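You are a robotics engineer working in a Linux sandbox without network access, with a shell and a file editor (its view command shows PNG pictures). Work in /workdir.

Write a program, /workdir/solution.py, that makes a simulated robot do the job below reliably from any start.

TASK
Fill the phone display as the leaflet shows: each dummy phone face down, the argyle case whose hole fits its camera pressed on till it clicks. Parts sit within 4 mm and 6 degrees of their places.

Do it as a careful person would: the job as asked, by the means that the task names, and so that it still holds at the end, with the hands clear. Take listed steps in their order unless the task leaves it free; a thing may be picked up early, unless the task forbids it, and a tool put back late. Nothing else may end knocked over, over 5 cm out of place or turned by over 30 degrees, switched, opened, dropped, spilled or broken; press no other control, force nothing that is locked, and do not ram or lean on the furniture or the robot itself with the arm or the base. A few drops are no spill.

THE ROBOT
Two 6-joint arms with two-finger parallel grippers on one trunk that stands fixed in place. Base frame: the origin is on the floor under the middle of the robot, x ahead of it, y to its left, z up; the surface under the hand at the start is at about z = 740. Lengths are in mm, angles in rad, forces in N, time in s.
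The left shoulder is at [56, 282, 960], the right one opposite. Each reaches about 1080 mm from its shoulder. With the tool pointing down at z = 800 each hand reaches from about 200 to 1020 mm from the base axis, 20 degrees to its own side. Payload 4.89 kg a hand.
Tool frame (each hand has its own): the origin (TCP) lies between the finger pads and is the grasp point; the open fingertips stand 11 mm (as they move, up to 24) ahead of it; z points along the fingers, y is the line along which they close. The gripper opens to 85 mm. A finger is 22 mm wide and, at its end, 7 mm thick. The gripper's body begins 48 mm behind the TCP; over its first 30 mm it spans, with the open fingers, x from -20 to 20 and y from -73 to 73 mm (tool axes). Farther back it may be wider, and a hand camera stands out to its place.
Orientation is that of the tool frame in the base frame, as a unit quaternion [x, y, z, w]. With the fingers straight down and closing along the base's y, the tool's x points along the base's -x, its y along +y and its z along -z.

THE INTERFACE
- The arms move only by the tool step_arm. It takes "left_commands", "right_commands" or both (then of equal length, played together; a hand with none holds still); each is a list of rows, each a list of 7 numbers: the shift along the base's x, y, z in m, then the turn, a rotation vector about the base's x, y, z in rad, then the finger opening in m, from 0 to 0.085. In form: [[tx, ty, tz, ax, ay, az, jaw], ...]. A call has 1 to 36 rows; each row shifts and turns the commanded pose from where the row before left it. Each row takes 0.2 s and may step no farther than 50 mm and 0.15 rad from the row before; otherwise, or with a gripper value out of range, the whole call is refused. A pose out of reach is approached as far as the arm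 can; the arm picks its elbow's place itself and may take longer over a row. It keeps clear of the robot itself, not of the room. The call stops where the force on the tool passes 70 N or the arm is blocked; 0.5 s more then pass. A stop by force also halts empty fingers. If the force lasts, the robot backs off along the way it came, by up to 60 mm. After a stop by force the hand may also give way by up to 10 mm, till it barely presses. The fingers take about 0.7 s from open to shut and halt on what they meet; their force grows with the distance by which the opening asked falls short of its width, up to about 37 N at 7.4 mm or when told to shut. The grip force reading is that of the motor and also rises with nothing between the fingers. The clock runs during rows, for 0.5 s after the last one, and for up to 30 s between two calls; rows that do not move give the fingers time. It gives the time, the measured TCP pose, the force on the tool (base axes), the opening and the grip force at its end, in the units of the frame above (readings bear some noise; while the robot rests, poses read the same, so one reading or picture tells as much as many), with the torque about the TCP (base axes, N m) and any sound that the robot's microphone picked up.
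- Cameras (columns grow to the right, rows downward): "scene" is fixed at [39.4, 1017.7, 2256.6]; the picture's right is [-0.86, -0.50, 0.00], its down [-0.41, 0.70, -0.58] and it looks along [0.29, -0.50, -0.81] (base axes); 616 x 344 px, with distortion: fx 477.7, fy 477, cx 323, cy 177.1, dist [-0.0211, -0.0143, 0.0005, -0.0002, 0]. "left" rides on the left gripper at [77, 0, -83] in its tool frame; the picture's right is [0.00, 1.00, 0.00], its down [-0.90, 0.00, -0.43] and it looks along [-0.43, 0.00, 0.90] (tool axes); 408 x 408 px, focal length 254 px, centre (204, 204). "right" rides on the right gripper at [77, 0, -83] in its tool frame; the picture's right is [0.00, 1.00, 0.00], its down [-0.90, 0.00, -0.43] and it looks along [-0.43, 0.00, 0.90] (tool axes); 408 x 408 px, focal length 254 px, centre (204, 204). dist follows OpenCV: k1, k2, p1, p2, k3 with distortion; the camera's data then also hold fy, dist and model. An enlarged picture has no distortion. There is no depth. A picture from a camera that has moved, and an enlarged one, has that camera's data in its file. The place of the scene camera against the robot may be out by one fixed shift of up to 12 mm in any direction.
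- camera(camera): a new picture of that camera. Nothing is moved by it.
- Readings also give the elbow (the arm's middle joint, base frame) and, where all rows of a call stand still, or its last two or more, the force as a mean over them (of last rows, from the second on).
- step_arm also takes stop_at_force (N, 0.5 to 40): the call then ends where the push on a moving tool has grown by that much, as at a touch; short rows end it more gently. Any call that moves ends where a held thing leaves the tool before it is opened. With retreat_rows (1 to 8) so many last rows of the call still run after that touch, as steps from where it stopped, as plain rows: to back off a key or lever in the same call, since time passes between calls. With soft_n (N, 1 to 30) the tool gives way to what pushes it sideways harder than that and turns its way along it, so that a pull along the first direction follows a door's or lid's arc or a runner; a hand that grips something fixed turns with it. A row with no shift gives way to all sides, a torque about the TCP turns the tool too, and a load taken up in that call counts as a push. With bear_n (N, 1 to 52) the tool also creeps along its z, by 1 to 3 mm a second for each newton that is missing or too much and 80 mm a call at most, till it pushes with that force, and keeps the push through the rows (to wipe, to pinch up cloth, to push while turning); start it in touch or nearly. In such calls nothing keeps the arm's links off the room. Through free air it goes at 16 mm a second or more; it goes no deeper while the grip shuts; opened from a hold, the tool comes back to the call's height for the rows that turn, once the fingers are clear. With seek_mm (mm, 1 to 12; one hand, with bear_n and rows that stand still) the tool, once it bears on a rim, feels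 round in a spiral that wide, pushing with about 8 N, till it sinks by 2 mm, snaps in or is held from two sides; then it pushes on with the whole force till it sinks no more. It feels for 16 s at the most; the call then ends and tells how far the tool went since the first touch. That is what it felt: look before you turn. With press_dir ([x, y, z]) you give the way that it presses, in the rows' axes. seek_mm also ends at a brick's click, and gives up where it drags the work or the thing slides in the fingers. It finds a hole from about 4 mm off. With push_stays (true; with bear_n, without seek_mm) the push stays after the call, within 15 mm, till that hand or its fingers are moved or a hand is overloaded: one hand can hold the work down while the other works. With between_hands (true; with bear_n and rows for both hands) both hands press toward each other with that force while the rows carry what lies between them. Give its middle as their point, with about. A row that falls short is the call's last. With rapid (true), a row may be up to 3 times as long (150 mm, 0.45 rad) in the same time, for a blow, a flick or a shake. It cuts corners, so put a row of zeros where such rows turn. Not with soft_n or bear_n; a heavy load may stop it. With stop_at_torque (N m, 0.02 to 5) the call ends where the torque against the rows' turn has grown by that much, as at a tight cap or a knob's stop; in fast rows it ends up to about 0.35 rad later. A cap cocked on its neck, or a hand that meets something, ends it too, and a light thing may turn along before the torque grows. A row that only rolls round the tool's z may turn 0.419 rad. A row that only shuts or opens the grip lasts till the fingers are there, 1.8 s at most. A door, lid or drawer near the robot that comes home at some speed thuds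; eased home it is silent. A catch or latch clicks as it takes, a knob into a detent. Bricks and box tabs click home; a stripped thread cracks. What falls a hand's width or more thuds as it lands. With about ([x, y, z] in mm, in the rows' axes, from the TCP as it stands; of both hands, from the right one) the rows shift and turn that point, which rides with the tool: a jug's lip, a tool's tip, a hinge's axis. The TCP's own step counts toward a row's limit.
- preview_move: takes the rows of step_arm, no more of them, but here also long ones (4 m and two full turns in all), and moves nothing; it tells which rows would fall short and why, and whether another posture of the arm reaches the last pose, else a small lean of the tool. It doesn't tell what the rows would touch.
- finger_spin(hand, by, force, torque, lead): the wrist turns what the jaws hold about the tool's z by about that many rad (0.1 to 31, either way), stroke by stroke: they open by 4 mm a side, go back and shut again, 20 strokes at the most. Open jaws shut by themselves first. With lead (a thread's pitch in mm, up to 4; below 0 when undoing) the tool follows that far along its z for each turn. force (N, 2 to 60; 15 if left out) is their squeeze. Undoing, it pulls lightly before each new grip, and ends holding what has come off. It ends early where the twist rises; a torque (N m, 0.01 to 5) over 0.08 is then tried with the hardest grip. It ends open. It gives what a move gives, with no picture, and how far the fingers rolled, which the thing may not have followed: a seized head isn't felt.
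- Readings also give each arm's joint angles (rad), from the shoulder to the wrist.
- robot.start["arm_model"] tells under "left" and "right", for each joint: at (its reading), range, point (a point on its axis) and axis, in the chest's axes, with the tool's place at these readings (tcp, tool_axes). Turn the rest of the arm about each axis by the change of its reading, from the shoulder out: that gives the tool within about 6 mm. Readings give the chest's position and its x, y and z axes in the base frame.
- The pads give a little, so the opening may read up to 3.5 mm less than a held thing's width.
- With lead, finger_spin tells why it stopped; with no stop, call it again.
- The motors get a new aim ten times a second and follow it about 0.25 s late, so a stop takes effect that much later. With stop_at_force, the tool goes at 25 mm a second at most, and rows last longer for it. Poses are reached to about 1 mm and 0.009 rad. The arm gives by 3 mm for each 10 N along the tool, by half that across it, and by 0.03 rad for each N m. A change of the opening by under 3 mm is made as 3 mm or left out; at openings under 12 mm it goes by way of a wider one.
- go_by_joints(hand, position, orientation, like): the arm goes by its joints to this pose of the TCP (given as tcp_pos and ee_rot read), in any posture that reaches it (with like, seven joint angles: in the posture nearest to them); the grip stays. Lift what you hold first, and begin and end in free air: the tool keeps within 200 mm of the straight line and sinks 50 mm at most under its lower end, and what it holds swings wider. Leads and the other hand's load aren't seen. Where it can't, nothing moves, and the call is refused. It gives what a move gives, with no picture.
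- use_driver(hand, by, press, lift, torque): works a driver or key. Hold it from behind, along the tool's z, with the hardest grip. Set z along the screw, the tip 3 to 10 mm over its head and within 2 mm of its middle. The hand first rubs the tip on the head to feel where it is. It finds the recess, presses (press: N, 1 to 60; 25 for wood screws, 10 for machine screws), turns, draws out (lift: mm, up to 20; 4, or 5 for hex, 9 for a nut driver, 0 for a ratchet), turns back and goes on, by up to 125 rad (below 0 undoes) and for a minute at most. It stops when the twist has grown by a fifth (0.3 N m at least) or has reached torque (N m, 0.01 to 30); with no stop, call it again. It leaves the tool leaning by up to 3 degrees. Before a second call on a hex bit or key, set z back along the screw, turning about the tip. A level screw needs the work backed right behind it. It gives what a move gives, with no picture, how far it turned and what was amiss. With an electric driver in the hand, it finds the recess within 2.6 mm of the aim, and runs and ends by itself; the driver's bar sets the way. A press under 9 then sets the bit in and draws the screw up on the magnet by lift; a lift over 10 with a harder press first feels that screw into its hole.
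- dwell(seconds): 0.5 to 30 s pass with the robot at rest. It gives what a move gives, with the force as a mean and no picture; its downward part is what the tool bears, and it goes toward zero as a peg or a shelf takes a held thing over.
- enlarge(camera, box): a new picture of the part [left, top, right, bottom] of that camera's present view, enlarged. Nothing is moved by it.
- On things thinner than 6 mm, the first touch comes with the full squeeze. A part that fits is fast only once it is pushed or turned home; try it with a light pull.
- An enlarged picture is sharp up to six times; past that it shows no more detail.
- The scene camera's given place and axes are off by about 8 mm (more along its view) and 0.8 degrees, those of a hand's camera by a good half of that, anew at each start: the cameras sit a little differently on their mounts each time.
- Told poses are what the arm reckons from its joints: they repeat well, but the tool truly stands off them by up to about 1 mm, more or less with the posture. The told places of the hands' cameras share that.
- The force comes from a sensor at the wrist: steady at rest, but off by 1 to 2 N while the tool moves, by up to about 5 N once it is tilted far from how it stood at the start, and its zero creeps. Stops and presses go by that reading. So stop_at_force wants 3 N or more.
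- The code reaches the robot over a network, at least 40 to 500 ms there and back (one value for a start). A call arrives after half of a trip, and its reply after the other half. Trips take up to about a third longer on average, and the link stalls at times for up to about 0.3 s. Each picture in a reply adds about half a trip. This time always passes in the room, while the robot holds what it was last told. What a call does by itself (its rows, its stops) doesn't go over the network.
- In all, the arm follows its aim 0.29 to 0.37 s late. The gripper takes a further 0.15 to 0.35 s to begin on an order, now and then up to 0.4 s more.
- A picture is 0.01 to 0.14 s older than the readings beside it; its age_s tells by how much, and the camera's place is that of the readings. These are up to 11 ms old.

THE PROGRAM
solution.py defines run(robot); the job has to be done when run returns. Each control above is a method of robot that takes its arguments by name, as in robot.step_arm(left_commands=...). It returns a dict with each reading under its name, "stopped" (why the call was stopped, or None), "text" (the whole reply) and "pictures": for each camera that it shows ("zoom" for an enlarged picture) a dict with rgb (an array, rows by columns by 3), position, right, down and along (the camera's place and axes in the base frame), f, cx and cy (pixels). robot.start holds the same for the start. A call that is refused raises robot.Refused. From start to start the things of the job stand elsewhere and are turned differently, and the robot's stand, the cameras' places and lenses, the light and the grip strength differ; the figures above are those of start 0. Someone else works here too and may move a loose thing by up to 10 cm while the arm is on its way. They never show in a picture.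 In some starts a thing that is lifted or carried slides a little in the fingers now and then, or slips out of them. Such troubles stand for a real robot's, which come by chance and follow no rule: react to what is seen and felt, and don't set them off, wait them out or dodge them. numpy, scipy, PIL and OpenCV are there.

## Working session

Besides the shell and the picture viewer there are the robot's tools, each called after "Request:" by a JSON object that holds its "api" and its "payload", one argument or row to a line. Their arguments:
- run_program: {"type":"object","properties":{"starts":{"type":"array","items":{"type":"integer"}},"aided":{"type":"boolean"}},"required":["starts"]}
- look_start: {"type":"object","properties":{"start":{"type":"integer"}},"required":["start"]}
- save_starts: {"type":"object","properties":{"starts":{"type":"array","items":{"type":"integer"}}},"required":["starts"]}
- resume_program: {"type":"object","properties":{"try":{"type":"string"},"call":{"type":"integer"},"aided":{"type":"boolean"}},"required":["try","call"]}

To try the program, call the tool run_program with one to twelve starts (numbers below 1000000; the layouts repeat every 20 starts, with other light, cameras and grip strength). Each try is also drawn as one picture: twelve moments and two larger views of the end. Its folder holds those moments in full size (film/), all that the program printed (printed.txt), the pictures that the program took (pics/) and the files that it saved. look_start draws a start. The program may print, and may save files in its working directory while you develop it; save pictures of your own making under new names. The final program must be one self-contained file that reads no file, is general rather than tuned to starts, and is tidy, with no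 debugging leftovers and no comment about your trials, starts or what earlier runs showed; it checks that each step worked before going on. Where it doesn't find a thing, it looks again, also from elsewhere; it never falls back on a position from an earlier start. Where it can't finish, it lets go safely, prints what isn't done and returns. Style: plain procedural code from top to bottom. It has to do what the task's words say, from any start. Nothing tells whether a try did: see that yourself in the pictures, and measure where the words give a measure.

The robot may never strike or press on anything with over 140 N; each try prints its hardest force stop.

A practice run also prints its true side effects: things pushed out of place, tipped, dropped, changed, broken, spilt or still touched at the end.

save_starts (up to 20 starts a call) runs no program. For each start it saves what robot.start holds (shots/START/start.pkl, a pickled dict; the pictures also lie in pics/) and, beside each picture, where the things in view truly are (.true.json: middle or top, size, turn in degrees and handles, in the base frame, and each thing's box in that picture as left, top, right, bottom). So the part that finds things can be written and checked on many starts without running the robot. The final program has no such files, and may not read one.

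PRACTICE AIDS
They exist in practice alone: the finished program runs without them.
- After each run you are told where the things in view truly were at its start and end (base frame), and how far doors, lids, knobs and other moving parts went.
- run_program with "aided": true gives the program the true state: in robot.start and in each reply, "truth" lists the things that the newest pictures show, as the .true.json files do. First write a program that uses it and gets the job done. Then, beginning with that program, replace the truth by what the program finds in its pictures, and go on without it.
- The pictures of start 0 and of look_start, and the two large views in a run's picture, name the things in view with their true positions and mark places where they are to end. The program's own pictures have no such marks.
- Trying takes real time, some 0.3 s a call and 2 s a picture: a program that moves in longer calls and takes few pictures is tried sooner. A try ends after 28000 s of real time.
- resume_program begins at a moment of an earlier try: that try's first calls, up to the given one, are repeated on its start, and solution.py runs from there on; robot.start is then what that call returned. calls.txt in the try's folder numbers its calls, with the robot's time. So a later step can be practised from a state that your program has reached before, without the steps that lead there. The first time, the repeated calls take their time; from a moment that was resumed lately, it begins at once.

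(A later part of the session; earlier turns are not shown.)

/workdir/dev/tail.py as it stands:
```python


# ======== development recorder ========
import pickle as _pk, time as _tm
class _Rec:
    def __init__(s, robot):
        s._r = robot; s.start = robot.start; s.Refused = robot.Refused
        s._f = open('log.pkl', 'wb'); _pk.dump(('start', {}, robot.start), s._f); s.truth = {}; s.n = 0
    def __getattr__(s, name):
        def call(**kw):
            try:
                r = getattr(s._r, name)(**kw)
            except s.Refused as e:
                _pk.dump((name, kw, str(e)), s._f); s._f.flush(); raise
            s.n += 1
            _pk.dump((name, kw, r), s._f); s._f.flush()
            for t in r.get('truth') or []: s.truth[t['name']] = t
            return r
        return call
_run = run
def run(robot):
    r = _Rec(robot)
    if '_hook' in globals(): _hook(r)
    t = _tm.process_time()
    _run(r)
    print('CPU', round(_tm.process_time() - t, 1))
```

```bash
cd /workdir && ls && cat build.sh && wc -l src/*.py dev/*.py && cat src/1_head.py src/2_motion.py
```

```text
__pycache__
build.sh
dev
pics
runs
shots
solution.py
src
start0
#!/bin/bash
cd /workdir
cat src/[0-9]_*.py > dev/core.py
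if [ "$1" = final ]; then cp dev/core.py solution.py; else cat dev/core.py dev/hook.py dev/tail.py > solution.py; fi
python3 -m py_compile solution.py
   123 src/1_head.py
   169 src/2_motion.py
   102 src/3_views.py
   147 src/4_display.py
   251 src/5_parts.py
    81 src/6_plans.py
   189 src/7_handling.py
    77 src/9_main.py
    57 dev/ba.py
    50 dev/common.py
  1139 dev/core.py
    21 dev/hook.py
    20 dev/kin.py
    19 dev/logs.py
    13 dev/mont.py
    61 dev/offline.py
    26 dev/tail.py
  2545 total
"""Fill the argyle case display: seat five dummy phones, then click a case onto each.

Poses are 4 x 4 matrices in the base frame, lengths in mm, angles in degrees.
A part's frame lies in the middle of its underside, x toward its camera end.
The display's frame lies in the middle of its plate, x away from the argyle band.
"""
import itertools

import cv2
import numpy as np
from scipy.optimize import least_squares
from scipy.spatial.transform import Rotation

# The leaflet: phones in their pockets from left to right, then their cases in the same order.
PHONES = ["white phone", "gold phone", "black phone", "green phone", "red phone"]
CASES = ["grey case", "blue case", "pink case", "purple case", "clear case"]
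# Each pair's camera: middle, and half the straight length, along and across the part.
MARKS = [(43, 0, 0, 0), (43, 14, 0, 0), (31, 0, 0, 7.5), (32, -14, 7.5, 0), (43, -14, 0, 0)]
# Colours as tones (see below), relative to the mat.
TONES = {
    "white phone": (0.37, 0.16, -0.17), "gold phone": (-0.04, 0.39, -0.89), "black phone": (-0.7, 0.15, -0.1),
    "green phone": (-0.33, -0.57, -0.21), "red phone": (-0.45, 1.42, -0.83), "grey case": (-0.73, 0.16, -0.07),
    "blue case": (-1.21, -0.23, 1.49), "pink case": (-0.1, 1.11, -0.29), "purple case": (-0.37, 0.4, 0.44),
    "clear case": (-0.03, 0.08, -0.08)}
TONE_AXES = np.float32([[1 / 3, 1.5, -0.75], [1 / 3, -1.5, -0.75], [1 / 3, 0, 1.5]])
MAT_COLOUR = (100, 112, 122)
# Half length, half width, corner radius, and the side's profile as (inset, height).
PHONE_SHAPE = (55.0, 27.0, 8.0, [(1.6, 0.3), (0.6, 2.0), (0.0, 5.0), (0.15, 9.5), (0.9, 12.0)])
CASE_SHAPE = (57.0, 29.0, 10.0, [(0.2, 0.3), (0.0, 2.0), (0.1, 11.0), (0.9, 12.8)])
CLEAR_PANEL = (3.6, 12.3)

TABLE_Z = 740.0
MAT_THICKNESS, PLATE_THICKNESS = 8.0, 9.0
PLATE_HALF = (75.5, 220.0)
POCKET_X, POCKET_PITCH = 7.0, 85.0
MAT_X, MAT_HALF = -78.0, (165.0, 440.0)

HANDS = ("left", "right")
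SIDE = {"left": 1, "right": -1}
CAMERA_IN_TOOL = np.array([77.0, 0.0, -83.0])
CAMERA_LEAN = 25.5
OPEN = 85.0
LOOK_HEIGHT = 110.0
CARRY_Z = TABLE_Z + 58.0

# How far a fit may shift and turn a part along its own axes.
FLAT = (5, 5, 0.7, 0.3, 0.3, 5)
LYING = (5, 5, 4, 4, 4, 5)
UNMOVED = (1.5, 1, 0.5, 0.5, 0.5, 1)
SLIPPED = (6, 1, 3, 1, 5, 1)
LIKE_ENOUGH = 0.15


class Trouble(Exception):
    """A step did not work out."""


# ---------------------------------------------------------------- geometry

def shift(x=0.0, y=0.0, z=0.0):
    pose = np.eye(4)
    pose[:3, 3] = x, y, z
    return pose


def turn(axis, degrees):
    pose = np.eye(4)
    pose[:3, :3] = Rotation.from_euler(axis, degrees, degrees=True).as_matrix()
    return pose


def nudge(step):
    """The pose for a shift (mm) and a rotation vector (degrees), given as six numbers."""
    pose = shift(*step[:3])
    pose[:3, :3] = Rotation.from_rotvec(np.radians(step[3:])).as_matrix()
    return pose


def inverse(pose):
    return np.linalg.inv(pose)


def apply(pose, points):
    return np.asarray(points, float) @ pose[:3, :3].T + pose[:3, 3]


def heading(pose):
    """The turn about the vertical, read from the y axis; it serves parts and tools alike."""
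    return np.degrees(np.arctan2(-pose[0, 1], pose[1, 1]))


def slope(pose):
    return np.degrees(np.arccos(min(1.0, abs(pose[2, 2]))))


def wrap(degrees):
    return (degrees + 180.0) % 360.0 - 180.0


def level(x, y, z, yaw):
    return shift(x, y, z) @ turn("z", yaw)


def distance(a, b):
    return float(np.linalg.norm(a[:3, 3] - b[:3, 3]))


def outside(pose, half, points):
    """How far the points lie outside a rectangle of this half size, seen along its z; negative within."""
    beyond = abs(apply(inverse(pose), points)[..., :2]) - half
    return np.linalg.norm(np.maximum(beyond, 0), axis=-1) + np.minimum(beyond.max(-1), 0)


def close(a, b, millimetres, degrees):
    return distance(a, b) < millimetres and abs(wrap(heading(a) - heading(b))) < degrees


def raised(pose, height):
    return shift(z=height) @ pose


DOWN = turn("y", 180)


# ---------------------------------------------------------------- arms

def tool(job, hand):
    pose = shift(*job["reading"][hand + "_tcp_pos"])
    pose[:3, :3] = Rotation.from_quat(job["reading"][hand + "_ee_rot"]).as_matrix()
    return pose


def opening(job, hand):
    return float(job["reading"][hand + "_gripper_width"])


def fingertip(width):
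    """How far the fingertips stand ahead of the TCP at this opening."""
    return float(np.sqrt(57.0 ** 2 - (width / 2 - 5.5) ** 2) - 32.7)


def posture(job, hand, pose):
    """The arm's bearing, its span from shoulder to wrist, and the tool's roll against the wrist."""
    wrist = pose[:3, 3] - 242.0 * pose[:3, 2] - job["shoulder"][hand]
    radius = max(np.hypot(wrist[0], wrist[1]), 135.0)
    bearing = np.arctan2(wrist[1], wrist[0]) + SIDE[hand] * np.arcsin(134.0 / radius)
    across = np.array([-np.sin(bearing), np.cos(bearing), 0.0])
    outward = np.cross(pose[:3, 2], across)
    outward /= np.linalg.norm(outward)
    joint = wrist - 100.0 * outward
    span = np.linalg.norm(joint - across * (joint @ across))
    roll = np.arctan2(-outward @ pose[:3, 1], -outward @ pose[:3, 0])
    return np.degrees(bearing), span, np.degrees(roll)


def in_reach(job, hand, *poses):
    for pose in poses:
        _, span, roll = posture(job, hand, pose)
        if not 160.0 < span < 806.0 or abs(roll) > 169.0:
            return False
    return True


def path(job, hand, start, goal, stride):
    """Poses from start to goal, straight except round the shoulder, that keep the wrist off its stop."""
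    centre, t = job["shoulder"][hand], np.linspace(0, 1, 101)
    places = np.linspace(start[:3, 3], goal[:3, 3], len(t)) - centre
    radii = np.hypot(places[:, 0], places[:, 1])
    places[:, :2] *= np.maximum(1.0, min(radii[0], radii[-1], 360.0) / radii)[:, None]
    angles = np.degrees(np.arctan2(places[:, 1], places[:, 0]))
    ends, leans = [], []
    for pose in (start, goal):
        bearing, _, roll = posture(job, hand, pose)
        ends.append(bearing + roll + wrap(heading(pose) - bearing - roll))
        leans.append((turn("z", -ends[-1]) @ pose)[:3, :3])
    yaws = angles + np.interp(t, (0, 1), ends - angles[[0, -1]])
    lean = Rotation.from_matrix(leans[1] @ leans[0].T).as_rotvec(degrees=True)
    effort = np.cumsum(np.maximum(np.linalg.norm(np.diff(places, axis=0), axis=1) / stride,
                                  (abs(np.diff(yaws)) + np.linalg.norm(lean) * t[1]) / 8.0 + 1e-6))
    count = int(np.ceil(effort[-1]))
    paces = np.ones(count) if count < 3 else np.r_[0.35, 0.7, np.ones(count - 2), 0.7, 0.35]
    poses = [start]
    for part in np.interp(np.cumsum(paces) / paces.sum() * effort[-1], np.r_[0, effort], t):
        pose = level(*(centre + [np.interp(part, t, axis) for axis in places.T]), np.interp(part, t, yaws))
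        pose[:3, :3] = (pose @ nudge(np.r_[0, 0, 0, part * lean]))[:3, :3] @ leans[0]
        poses.append(pose)
    return poses


def rows_along(poses, jaw):
    rows = []
    for a, b in zip(poses, poses[1:]):
        spin = Rotation.from_matrix(b[:3, :3] @ a[:3, :3].T).as_rotvec()
        rows.append([float(v) for v in (*(b[:3, 3] - a[:3, 3]) / 1000, *spin, jaw / 1000)])
    return rows


def still(job, hand, count):
    return [[0.0] * 6 + [job["jaw"][hand] / 1000]] * count


def play(job, hand, rows, **options):
    """Run the rows; give the reason if they were stopped."""
    for first in range(0, len(rows), 36):
        job["reading"] = job["robot"].step_arm(**{hand + "_commands": rows[first:first + 36]}, **options)
        job["clicked"] |= "heard: snap" in job["reading"]["text"]
        if job["reading"]["stopped"]:
            return job["reading"]["stopped"]
    return None


def set_jaw(job, hand, width):
    job["jaw"][hand] = float(width)
    play(job, hand, still(job, hand, 2))


def glide(job, hand, goal, stride=45.0, **options):
    rows = rows_along(path(job, hand, tool(job, hand), goal, stride), job["jaw"][hand])
    return play(job, hand, rows + still(job, hand, 1), **options)


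def go(job, hand, goal, stride=45.0, within=2.0):
    """Move through free air, and correct until the tool is there."""
    for _ in range(3):
        stopped = glide(job, hand, goal, stride)
        if stopped:
            raise Trouble(f"the {hand} arm was stopped: {stopped}")
        if distance(tool(job, hand), goal) < within:
            return
    if distance(tool(job, hand), goal) > within + 3.0:
        raise Trouble(f"the {hand} arm fell short")


def touch(job, hand, goal, stride=2.5, force=3.5):
    """Go slowly toward the goal; tell whether the tool met something on the way."""
    return glide(job, hand, goal, stride, stop_at_force=force) is not None


def rise(job, hand, z):
    """Go straight up to this height, or as far toward it as the arm reaches."""
    for _ in range(4):
        here = tool(job, hand)
        lift = z - here[2, 3]
        while lift > 3.0 and posture(job, hand, shift(z=lift) @ here)[1] > 812.0:
            lift -= 5.0
        if lift <= 3.0:
            return
        glide(job, hand, shift(z=lift) @ here, 30.0)


def route_clear(job, hand, goals):
    """Ask the robot whether the arm can pass through these poses in turn."""
    poses = [tool(job, hand)]
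    for goal in goals:
        way = path(job, hand, poses[-1], goal, 45.0)
        poses += way[:0:-(len(way) // 9 + 1)][::-1]
    try:
        reply = job["robot"].preview_move(**{hand + "_commands": rows_along(poses, OPEN)})
    except job["robot"].Refused:
        return False
    return "fall short" not in reply["text"]


def park_pose(job, hand):
    return shift(400.0, 330.0 * SIDE[hand], TABLE_Z + 610.0) @ turn("y", -10) @ DOWN


def draw_back(job, hand):
    """Leave the start pose: over the leaflet, but out from under the wall shelf before going higher."""
    rise(job, hand, TABLE_Z + 320.0)
    here = tool(job, hand)
    go(job, hand, shift(x=park_pose(job, hand)[0, 3] - here[0, 3]) @ here, within=5.0)


def park(job, hand):
    if distance(tool(job, hand), park_pose(job, hand)) > 10.0:
        rise(job, hand, TABLE_Z + 110.0)
        go(job, hand, park_pose(job, hand), within=5.0)


def take_turn(job, hand):
    """Make room for this arm: the other one waits high above its own side."""
    park(job, HANDS[1 - HANDS.index(hand)])
    job["active"] = hand


def travel(job, hand, goal):
    """Bring the empty hand to a pose above the things on the table."""
    take_turn(job, hand)
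    rise(job, hand, min(goal[2, 3], TABLE_Z + 110.0))
    go(job, hand, goal)
```

```bash
cd /workdir && cat src/3_views.py src/4_display.py
```

```text
# ---------------------------------------------------------------- pictures

def tones(rgb):
    """Log brightness and two colour differences, which shadow and exposure hardly change."""
    return np.log(np.asarray(rgb, np.float32) + 20.0) @ TONE_AXES


def project(view, points):
    """Pixel coordinates (column, row) of points, with the pixels' middles at whole numbers."""
    local = apply(inverse(view["camera"]), points)
    return view["centre"] + view["f"] * local[..., :2] / np.maximum(local[..., 2:], 1.0)


def unproject(view, pixels, z):
    """Where the rays through these pixels meet the level plane at height z."""
    flat = (np.asarray(pixels, float) - view["centre"]) / view["f"]
    rays = np.concatenate([flat, np.ones_like(flat[..., :1])], -1) @ view["camera"][:3, :3].T
    eye = view["camera"][:3, 3]
    return eye + rays * (z - eye[2]) / np.minimum(rays[..., 2:], -0.05)


def sample(view, layer, points):
    """The picture's layer at these points (rows x columns x 3), and which of them are in view."""
    pixels = project(view, points).astype(np.float32)
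    values = cv2.remap(view[layer], pixels, None, cv2.INTER_LINEAR, borderMode=cv2.BORDER_REPLICATE)
    return values, cv2.remap(view["free"], pixels, None, cv2.INTER_NEAREST) > 0


def grid(pose, half_x, half_y, step):
    xs, ys = (np.arange(-round(half / step), round(half / step) + 1) * step for half in (half_x, half_y))
    return apply(pose, np.stack(np.broadcast_arrays(xs[:, None], ys[None, :], 0.0), -1))


def blot_out(view, points):
    """Mark the outline of a convex body as hiding whatever lies behind it."""
    hull = cv2.convexHull(np.clip(project(view, points), -5000, 5000).round().astype(np.int32))
    cv2.fillConvexPoly(view["free"], hull, 0)


def blot_out_gripper(view, width):
    tip, inner = fingertip(width), width / 2
    for side in (1, -1):
        pad = [(12, inner - 0.5, inner + 8, tip + 1), (12, inner - 0.5, inner + 12, tip - 38)]
        finger = [(14, inner + 5, inner + 15, tip - 18), (15, inner - 1, inner + 28, tip - 45)]
        links = [(20, inner - 2, inner + 30, tip - 42), (20, inner - 15, 66, -55)]
        for sections in (pad, finger, links):
            corners = [(sign * x, side * y, z) for x, near, far, z in sections
                       for y in (near, far) for sign in (1, -1)]
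            blot_out(view, apply(view["tool"], corners))
    body = list(itertools.product((-20, 20), (-45, 45), (-55, -75)))
    blot_out(view, apply(view["tool"], body))


def footprints(job, leave_out=None):
    """The top and half size of the display and of each part whose place is known."""
    parts = [(pose @ shift(z=13.0), shape(name)[:2]) for name, pose in job["parts"].items() if name != leave_out]
    return parts + [(job["display"], PLATE_HALF)]


def look(job, hand):
    picture = job["robot"].camera(camera=hand)["pictures"][hand]
    told = shift(*picture["position"])
    told[:3, :3] = Rotation.from_matrix(np.array([picture[k] for k in ("right", "down", "along")]).T).as_matrix()
    rgb = np.ascontiguousarray(picture["rgb"], np.float32)
    smooth = cv2.GaussianBlur(rgb, (0, 0), 0.6)
    view = {"told": told, "camera": told @ nudge(job["mount"][hand]), "tool": tool(job, hand),
            "f": float(picture["f"]), "centre": np.array([picture["cx"], picture["cy"]]) - 0.5,
            "rgb": rgb, "smooth": smooth, "tones": tones(smooth), "free": np.full(rgb.shape[:2], 255, np.uint8)}
    blot_out_gripper(view, opening(job, hand))
    if job["mat"] is not None:
        spots = grid(job["mat"], MAT_HALF[0] - 15, MAT_HALF[1] - 15, 6.0)
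        values, seen = sample(view, "tones", spots)
        for pose, half in footprints(job):
            seen &= outside(pose, half, spots) > 10.0
        if seen.sum() > 40:
            job["mat tone"][hand] = np.median(values[seen], 0)
    view["tones"] -= job["mat tone"][hand]
    return view


def viewpoint(job, hand, target, height, yaw=0.0, leans=(0, 10, 20, 30, 40)):
    """A pose in reach that shows the target clear of the fingers, from as nearly above as can be."""
    for lean in leans:
        pose = turn("z", yaw) @ turn("y", CAMERA_LEAN - 12 - lean) @ DOWN
        eye = target + apply(turn("z", yaw) @ turn("y", -lean), [0, 0, height])
        pose[:3, 3] = eye - pose[:3, :3] @ CAMERA_IN_TOOL
        if in_reach(job, hand, pose):
            return pose
    return None


def look_at(job, target, height, hands=None):
    """Take a picture of the target with the first of these hands that can get a steep view."""
    hands = hands or sorted(HANDS, key=lambda h: np.linalg.norm(target - job["shoulder"][h]))
    for leans, hand in itertools.product(((0, 10, 20), (-10, 30, 40, 50)), hands):
        pose = viewpoint(job, hand, target, height, 0.0, leans)
        if pose is not None:
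            travel(job, hand, pose)
            return look(job, hand)
    return None


# ---------------------------------------------------------------- the display

def pocket(index):
    return shift(POCKET_X, POCKET_PITCH * (2 - index))


def display_print(points):
    """The colours of the empty display and the mat round it, at points in the display's frame."""
    x, y = points[..., 0], points[..., 1]
    rgb = np.empty(x.shape + (3,), np.float32)
    rgb[:] = (205, 197, 192)
    band = x < -64.3
    diamond = abs(x + 69.9) / 5.6 + abs((y + 5) % 10 - 5) / 5.0 < 1
    rgb[band & ~diamond] = (115, 62, 108)
    rgb[band & diamond & ((y + 5) % 20 > 10)] = (190, 130, 45)
    dots = [(195, 190, 192), (190, 150, 75), (30, 28, 32), (60, 135, 85), (170, 40, 35)]
    for index, colour in enumerate(dots):
        radius = np.hypot(x - 1.3, y - pocket(index)[1, 3])
        rgb[radius < 10.2] = (80, 75, 75)
        rgb[radius < 9.8] = colour
    rgb[(abs(x) > PLATE_HALF[0]) | (abs(y) > PLATE_HALF[1])] = MAT_COLOUR
    return rgb


def print_patch(x, y, half_x, half_y, step):
    fine = display_print(grid(shift(x, y), half_x, half_y, step / 4))
    return np.ascontiguousarray(cv2.GaussianBlur(fine, (0, 0), 3.0)[::4, ::4])


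def spot_display(view):
    """Match the whole display against a picture from afar; give the match and the pose."""
    step, z = 4.0, TABLE_Z + MAT_THICKNESS + PLATE_THICKNESS
    model = tones(print_patch(0, 0, 88, 240, step))
    model -= model.mean((0, 1))
    best = (-1.0, None)
    for yaw in range(-45, 46, 3):
        area = level(650.0, view["tool"][1, 3] / 2, z, yaw)
        points = grid(area, 560, 720, step)
        image, seen = sample(view, "tones", points)
        image[~seen] = np.median(image[seen], 0)
        scores = cv2.matchTemplate(image, model, cv2.TM_CCOEFF_NORMED)
        _, score, _, (column, row) = cv2.minMaxLoc(np.nan_to_num(scores))
        if score > best[0]:
            best = (score, level(*points[row + len(model) // 2, column + model.shape[1] // 2], yaw))
    return best


def peak(scores):
    """The highest score and its place (row, column) to a fraction of a cell, or None at the border."""
    _, score, _, (column, row) = cv2.minMaxLoc(np.nan_to_num(scores))
    if not (0 < row < scores.shape[0] - 1 and 0 < column < scores.shape[1] - 1):
        return 0.0, None
    lines = (scores[row - 1:row + 2, column], scores[row, column - 1:column + 2])
    return score, np.array([row, column]) + [0.5 * (a - c) / min(a - 2 * b + c, -1e-6) for a, b, c in lines]


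def match_print(view, display, slack):
    """Find the dots and pieces of the band near where they should be; give their places and pixels.

    The band repeats every 20 mm, so it takes part only in a narrow search.
    """
    step = 0.5
    patches = [(1.3, pocket(index)[1, 3], 13, 13) for index in range(5)]
    if slack < 10:
        patches += [(-67.0, y, 7, 15) for y in range(-200, 201, 25)]
    places, pixels = [], []
    for x, y, half_x, half_y in patches:
        image, seen = sample(view, "rgb", grid(display @ shift(x, y), half_x + slack, half_y + slack, step))
        model = print_patch(x, y, half_x, half_y, step)
        score, cell = peak(cv2.matchTemplate(image, model, cv2.TM_CCOEFF_NORMED))
        if score < 0.7:
            continue
        row, column = cell.round().astype(int)
        if seen[row:row + model.shape[0], column:column + model.shape[1]].all():
            places.append([x, y, 0.0])
            pixels.append(project(view, apply(display, [*(cell * step - slack + [x, y]), 0.0])))
    return np.reshape(places, (-1, 3)), np.reshape(pixels, (-1, 2))


def calibrate(job, hand):
    """Learn how the hand's camera truly sits on its mount, and where the display is, from several views."""
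    display = job["display"]
    target = apply(display, [-40.0, 100.0 * SIDE[hand], 0.0])
    views = []
    for yaw, height, leans in [(0, 260, (0, 10, 20)), (0, 190, (40, 30)), (75, 190, (10, 20, 30, 0)),
                               (-75, 190, (10, 20, 30, 0)), (0, 190, (-10, 0, 10, 20))]:
        for back in (0, 40, 80):
            pose = viewpoint(job, hand, target - [back, 0, 0], height, heading(display) + yaw, leans)
            if pose is not None:
                travel(job, hand, pose)
                views.append(look(job, hand))
                break
    start = np.r_[job["mount"][hand], display[:3, 3], heading(display)]
    spread = np.r_[5, 5, 5, 0.7, 0.7, 0.7, 50, 50, 10, 10]
    best = start

    def misses(values):
        errors = [0.3 * (values - start) / spread]
        for view, (places, pixels) in zip(views, matches):
            view["camera"] = view["told"] @ nudge(values[:6])
            errors.append((project(view, apply(level(*values[6:]), places)) - pixels).ravel())
        return np.concatenate(errors)

    for slack in (30, 6, 3):
        matches = [match_print(view, level(*best[6:]), slack) for view in views]
        best = least_squares(misses, best, loss="cauchy", f_scale=max(0.4, slack / 10)).x
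        errors = abs(misses(best)[len(best):])
    if sum(len(places) >= 5 for places, _ in matches) < 4 or np.median(errors) > 0.5:
        raise Trouble(f"the {hand} camera could not make out the display's print")
    job["mount"][hand], job["display"] = best[:6], level(*best[6:])


def track_display(job, view):
    """Measure the display anew by its print in this view; tell whether it was there."""
    start = job["display"]
    spread = np.array([3, 3, 1.5, 2])
    step = np.zeros(4)

    def misses(values):
        errors = project(view, apply(start @ level(*values), places)) - pixels
        return np.r_[errors.ravel(), 0.3 * values / spread]

    for slack in (7, 2):
        places, pixels = match_print(view, start @ level(*step), slack)
        if len(places) < 4:
            return False
        step = least_squares(misses, step, loss="cauchy", f_scale=0.5).x
    if np.median(abs(misses(step))) > 0.6:
        return False
    job["display"] = start @ level(*step)
    return True


def find_display(job):
    """Spot the display from high up, trying other angles if need be."""
    for yaw, pitch in ((0, 0), (0, -15), (30, 0), (30, 10)):
        found = []
        for hand in HANDS:
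            go(job, hand, park_pose(job, hand) @ turn("z", yaw * SIDE[hand]) @ turn("y", pitch), within=5.0)
            found.append(spot_display(look(job, hand)))
        score, display = max(found, key=lambda match: match[0])
        if score > 0.5:
            job["display"] = display
            return
    raise Trouble("the display was not found")
```

```bash
cd /workdir && cat src/5_parts.py
```

```text
# ---------------------------------------------------------------- seeing the parts

def shape(name):
    return PHONE_SHAPE if name in PHONES else CASE_SHAPE


def place_of(name):
    return (PHONES + CASES).index(name) % 5


def rounded(half_x, half_y, radius, spacing):
    """Points round a rectangle with rounded corners, and their outward normals."""
    cores, angles = [], []
    for quarter, signs in enumerate([(1, 1), (-1, 1), (-1, -1), (1, -1)]):
        corner = np.multiply(signs, (half_x, half_y))
        side = corner * ((-2, 0) if quarter % 2 == 0 else (0, -2))
        count = round(np.linalg.norm(side) / spacing)
        cores += [corner] * 3 + [corner + side * (k + 0.5) / count for k in range(count)]
        angles += [90 * quarter + a for a in [15, 45, 75] + [90] * count]
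    normals = np.stack([np.cos(np.radians(angles)), np.sin(np.radians(angles)), np.zeros(len(angles))], 1)
    return np.c_[cores, np.zeros(len(cores))] + radius * normals, normals


def mark(name, margin=0.0):
    """The rim of a phone's camera or a case's hole, grown by a margin."""
    x, y, half_x, half_y = MARKS[place_of(name)]
    radius = (4.0 if half_x or half_y else 5.5) + (1.5 if name in CASES else 0.0)
    points, normals = rounded(half_x, half_y, radius + margin, 4.0)
    return points + [x, y, 13.5 if name in PHONES else 12.5], normals


def probes(view, name, pose, marked=True):
    """Where the part shows edges in this view: its outline, the rim of its top face, and its mark.

    Each row holds a point and its outward normal in the part's frame; how much a fall in brightness,
    a rise in brightness and a change of colour count there; and the side (0 to 3) or the mark (4).
    """
    length, width, radius, profile = shape(name)
    points, normals = rounded(length - radius, width - radius, radius, 4.5)
    sides = np.round(np.arctan2(normals[:, 1], normals[:, 0] * 1.01) / (np.pi / 2)) % 4
    rings = np.array([points - inset * normals + [0, 0, height] for inset, height in profile])
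    eye = apply(inverse(pose), view["camera"][:3, 3])
    leans = ((rings - eye) * normals).sum(-1) / np.maximum(eye[2] - rings[..., 2], 1.0)
    outline = rings[leans.argmax(0), np.arange(len(points))]
    table = np.c_[outline, normals, np.ones((len(points), 3)), sides]
    if name in PHONES:
        wall = (leans.max(0) - leans[-1]) * view["f"] > 2.0
        crease = np.c_[rings[-1], normals, np.tile([1, 0, 0], (len(points), 1)), sides]
        table[wall, 6] = 0.0
        table = np.vstack([table, crease[wall]])
    if name == "clear case":
        panel = points - CLEAR_PANEL[0] * normals + [0, 0, CLEAR_PANEL[1]]
        table = np.vstack([table, np.c_[panel, table[:, 3:]]])
    if marked:
        points, normals = mark(name)
        table = np.vstack([table, np.c_[points, normals, np.tile([1, 1, 1, 4], (len(points), 1))]])
    return table


def find_edges(view, pose, table, reach):
    """Look across each probe for the nearest strong edge, up to about reach mm away.

    Gives the probes' normals in the picture (pixels per mm), the edges' offsets (mm) and strengths
    (0 to 1), and which probes are in view.
    """
    points, normals, weights = table[:, :3], table[:, 3:6], table[:, 6:9]
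    pixels = project(view, apply(pose, points))
    along = project(view, apply(pose, points + np.cross([0, 0, 1], normals))) - pixels
    outward = project(view, apply(pose, points + normals)) - pixels
    along /= np.linalg.norm(along, axis=1, keepdims=True) + 1e-9
    outward -= along * (outward * along).sum(1, keepdims=True)
    scale = np.linalg.norm(outward, axis=1, keepdims=True) + 1e-9
    half = int(2 * reach * min(np.median(scale), 4.0)) + 4
    steps = np.arange(-half, half + 1) / 2
    lines = (pixels[:, None] + steps[:, None] * (outward / scale)[:, None]).astype(np.float32)
    seen = cv2.remap(view["free"], lines, None, cv2.INTER_NEAREST).all(1)
    profiles = sum(cv2.remap(view["smooth"], lines + np.float32(k * along[:, None]), None, cv2.INTER_LINEAR)
                   for k in (-2, -1, 0, 1, 2)) / 5
    profiles = profiles / (profiles.mean(1, keepdims=True) + 20.0) @ TONE_AXES
    change = profiles[:, 4:] - profiles[:, :-4]
    kinds = [np.minimum(change[..., 0], 0), np.maximum(change[..., 0], 0), np.linalg.norm(change[..., 1:], axis=-1)]
    change = np.linalg.norm(np.stack(kinds, -1) * weights[:, None], axis=-1)
    before, middle, after = change[:, :-2], change[:, 1:-1], change[:, 2:]
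    peaks = middle * (middle > before) * (middle >= after) * seen[:, None]
    offsets = (steps[3:-3] + 0.25 * (before - after) / np.minimum(before - 2 * middle + after, -1e-6)) / scale
    best = (np.arange(len(points)), np.argmax(np.sqrt(peaks) / (1 + (offsets / reach) ** 2), 1))
    return outward, np.where(peaks[best] > 0, offsets[best], 0.0), peaks[best] / (peaks[best] + 0.15), seen


def fit(views, name, start, spread, reaches=(4.0, 2.5, 1.5, 1.0), marked=True):
    """Move the part onto the edges in these views; spread tells how far it may shift and turn."""
    step, stiffness = np.zeros(6), np.diag(1.0 / np.square(spread))
    for reach in reaches:
        pose = start @ nudge(step)
        trials = [start @ nudge(step + small) for small in 0.1 * np.eye(6)]
        slopes, offsets, weights = [], [], []
        for view in views:
            table = probes(view, name, pose, marked)
            outward, offset, strength, _ = find_edges(view, pose, table, reach)
            pixels = [project(view, apply(trial, table[:, :3])) for trial in [pose] + trials]
            squares = (outward ** 2).sum(1) + 1e-9
            slopes.append((((pixels[1:] - pixels[0]) * outward).sum(-1) / squares).T / 0.1)
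            offsets.append(offset)
            weights.append(strength * squares)
        slopes, offsets, weights = np.vstack(slopes), np.concatenate(offsets), np.concatenate(weights)
        change = np.zeros(6)
        for tolerance in (reach, reach / 2, reach / 3, reach / 3):
            weighted = slopes.T * weights / (1 + ((slopes @ change - offsets) / tolerance) ** 2)
            change = np.linalg.solve(weighted @ slopes + stiffness, weighted @ offsets - stiffness @ step)
        step += change
    return start @ nudge(step)


def clarity(view, name, pose, slack=1.0):
    """How clearly the four sides and the mark show where this pose has them (0 to 1 each)."""
    table = probes(view, name, pose)
    reach = slack * (0.3 + 0.7 * distance(view["camera"], pose) / view["f"])
    _, offsets, strengths, seen = find_edges(view, pose, table, reach)
    strengths = strengths / (1 + (offsets / reach) ** 4)
    groups = [seen & (table[:, 9] == group) for group in range(5)]
    return np.array([strengths[group].sum() / max(group.sum(), 6) for group in groups])


def agreement(views, name, pose):
    return float(np.mean([clarity(view, name, pose) for view in views]))


def support(view, name, pose):
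    """How clearly both the ends and the long sides show, with some slack."""
    front, left, back, right, _ = clarity(view, name, pose, 1.8)
    return min(front + back, left + right) / 2


def colour_miss(view, name, pose):
    """How far the colour within the outline is from this part's; about 1 is the limit of likeness."""
    values, seen = sample(view, "tones", grid(pose @ shift(z=12.0), 45, 20, 3.0))
    if seen.mean() < 0.3:
        return np.inf
    wanted = np.array(TONES[name])
    allowed = np.r_[0.3 + 0.35 * abs(wanted[0]), [0.05 + 0.3 * np.linalg.norm(wanted[1:])] * 2]
    return float(np.linalg.norm((np.median(values[seen], 0) - wanted) / allowed))


def mark_contrast(view, name, pose):
    """How much the camera or hole stands out at the place where this pose has it. Glints are left out."""
    zones = []
    for margins in ((-3.5, -2.7, -2.0), (-1.0, -0.5), (2.0, 2.7, 3.5)):
        values, seen = sample(view, "tones", apply(pose, [mark(name, margin)[0] for margin in margins]))
        if name in CASES:
            seen &= values[..., 0] < 0.2
        if seen.mean() < 0.3:
            return 0.0
        zones.append(np.median(values[seen], 0) * (0.5, 1, 1))
    return float(np.linalg.norm(zones[0] - zones[2]) + np.linalg.norm(zones[1] - zones[2]))


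def orient(views, name, pose):
    """Turn the pose so that x points to the camera end; give it with the lead of that end over the other."""
    turned = pose @ turn("z", 180)
    lead = sum(mark_contrast(view, name, pose) - mark_contrast(view, name, turned) for view in views)
    return (pose, lead) if lead >= 0 else (turned, -lead)


def rectangles(view):
    """Level poses of everything in the view that has about the outline of a part."""
    step, z = 2.0, TABLE_Z + MAT_THICKNESS
    middle = unproject(view, view["centre"] - [0, 40], z)
    half = 0.95 * np.linalg.norm(middle - view["camera"][:3, 3])
    found = []
    for yaw in range(0, 180, 5):
        points = grid(level(*middle[:2], z + 9.0, yaw), half, half, step)
        image, seen = sample(view, "tones", points)
        score = cv2.blur(np.float32(seen), (29, 57)) > 0.9
        for axis, offset, length in ((0, 28, 15), (1, 14, 39)):
            change = np.roll(image, 1, axis) - np.roll(image, -1, axis)
            kernel = (lambda n: (n, 1)) if axis == 0 else (lambda n: (1, n))
            change = np.linalg.norm(cv2.blur(change, kernel(7)), axis=-1)
            change = cv2.dilate(change / (change + 0.15), np.ones(kernel(3)))
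            change = np.exp(cv2.blur(np.log(change + 0.02), kernel(length)))
            score = score * np.roll(change, offset, axis) * np.roll(change, -offset, axis)
        score = cv2.GaussianBlur(score, (0, 0), 1.0) ** 0.25
        for row, column in np.argwhere((score > 0.35) & (score == cv2.dilate(score, np.ones((9, 9))))):
            found.append((score[row, column], *points[row, column, :2], yaw))
    found, poses = np.reshape(sorted(found, reverse=True), (-1, 4)), []
    while len(found):
        poses.append(level(*found[0, 1:3], z, found[0, 3]))
        found = found[np.linalg.norm(found[:, 1:3] - found[0, 1:3], axis=1) > 20.0]
    return poses


def likeness(view, name, pose):
    """How well outline, colour and mark agree that this part lies at this pose (0 to 1)."""
    contrast = mark_contrast(view, name, pose)
    colour = np.exp(-colour_miss(view, name, pose) ** 2)
    return float(np.sqrt(support(view, name, pose)) * colour * contrast / (contrast + 0.12))


def recognise(views, believed):
    """The pose of each part that shows in these views."""
    guesses = []
    for view in views:
        for name, start in [*believed.items(), *itertools.product(PHONES + CASES, rectangles(view))]:
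            if colour_miss(view, name, start) < 1.3:
                pose, _ = orient([view], name, fit([view], name, start, LYING, marked=False))
                guesses.append((likeness(view, name, pose), name, pose))
    found = {}
    for quality, name, pose in sorted(guesses, key=lambda guess: -guess[0]):
        taken = any(outside(other, (45, 25), pose[:3, 3]) < 0 for other in found.values())
        if quality > LIKE_ENOUGH and name not in found and not taken:
            found[name] = pose
    return found


def note_parts(job, views):
    found = {name: pose for name, pose in recognise(views, job["parts"]).items() if name not in job["done"]}
    job["parts"].update(found)
    return found


def survey(job, x, height):
    """Look over the whole table, along a line this far from the display."""
    views = [look_at(job, apply(job["display"], [x, y * SIDE[hand], 0]), height, [hand])
             for hand in HANDS for y in (400, 130)]
    return note_parts(job, [view for view in views if view is not None])


def search(job, name):
    """Find a part that is not where it was thought to be: first round that place, then everywhere."""
    last = job["parts"].pop(name, None)
    if last is not None:
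        view = look_at(job, last[:3, 3], 300.0)
        if view is not None and name in note_parts(job, [view]):
            return
    for x, height in ((-140, 380), (-50, 330), (-190, 280)):
        if name in survey(job, x, height):
            return
    raise Trouble(f"the {name} was not found")


def locate(job, views, name, guess):
    """The exact pose from several views: flat on the mat, table or display, or leaning on something."""
    x, y, z = apply(guess, [0, 0, 12.0])
    mat_z = job["display"][2, 3] - PLATE_THICKNESS
    starts = [(level(x, y, mat_z + step, heading(guess)), FLAT, 1.06)
              for step in (0.0, -MAT_THICKNESS, PLATE_THICKNESS)] + [(guess, LYING, 1.0)]
    for height, lean in itertools.product((mat_z + 10, mat_z + 20), ((7, 0), (-7, 0), (0, 6), (0, -6))):
        starts.append((level(x, y, height, heading(guess)) @ turn("xy", lean) @ shift(z=-12.0), LYING, 1.0))
    poses = [fit(views, name, start, spread) for start, spread, _ in starts]
    scores = [agreement(views, name, pose) * favour for pose, (_, _, favour) in zip(poses, starts)]
    return poses[int(np.argmax(scores))]
```

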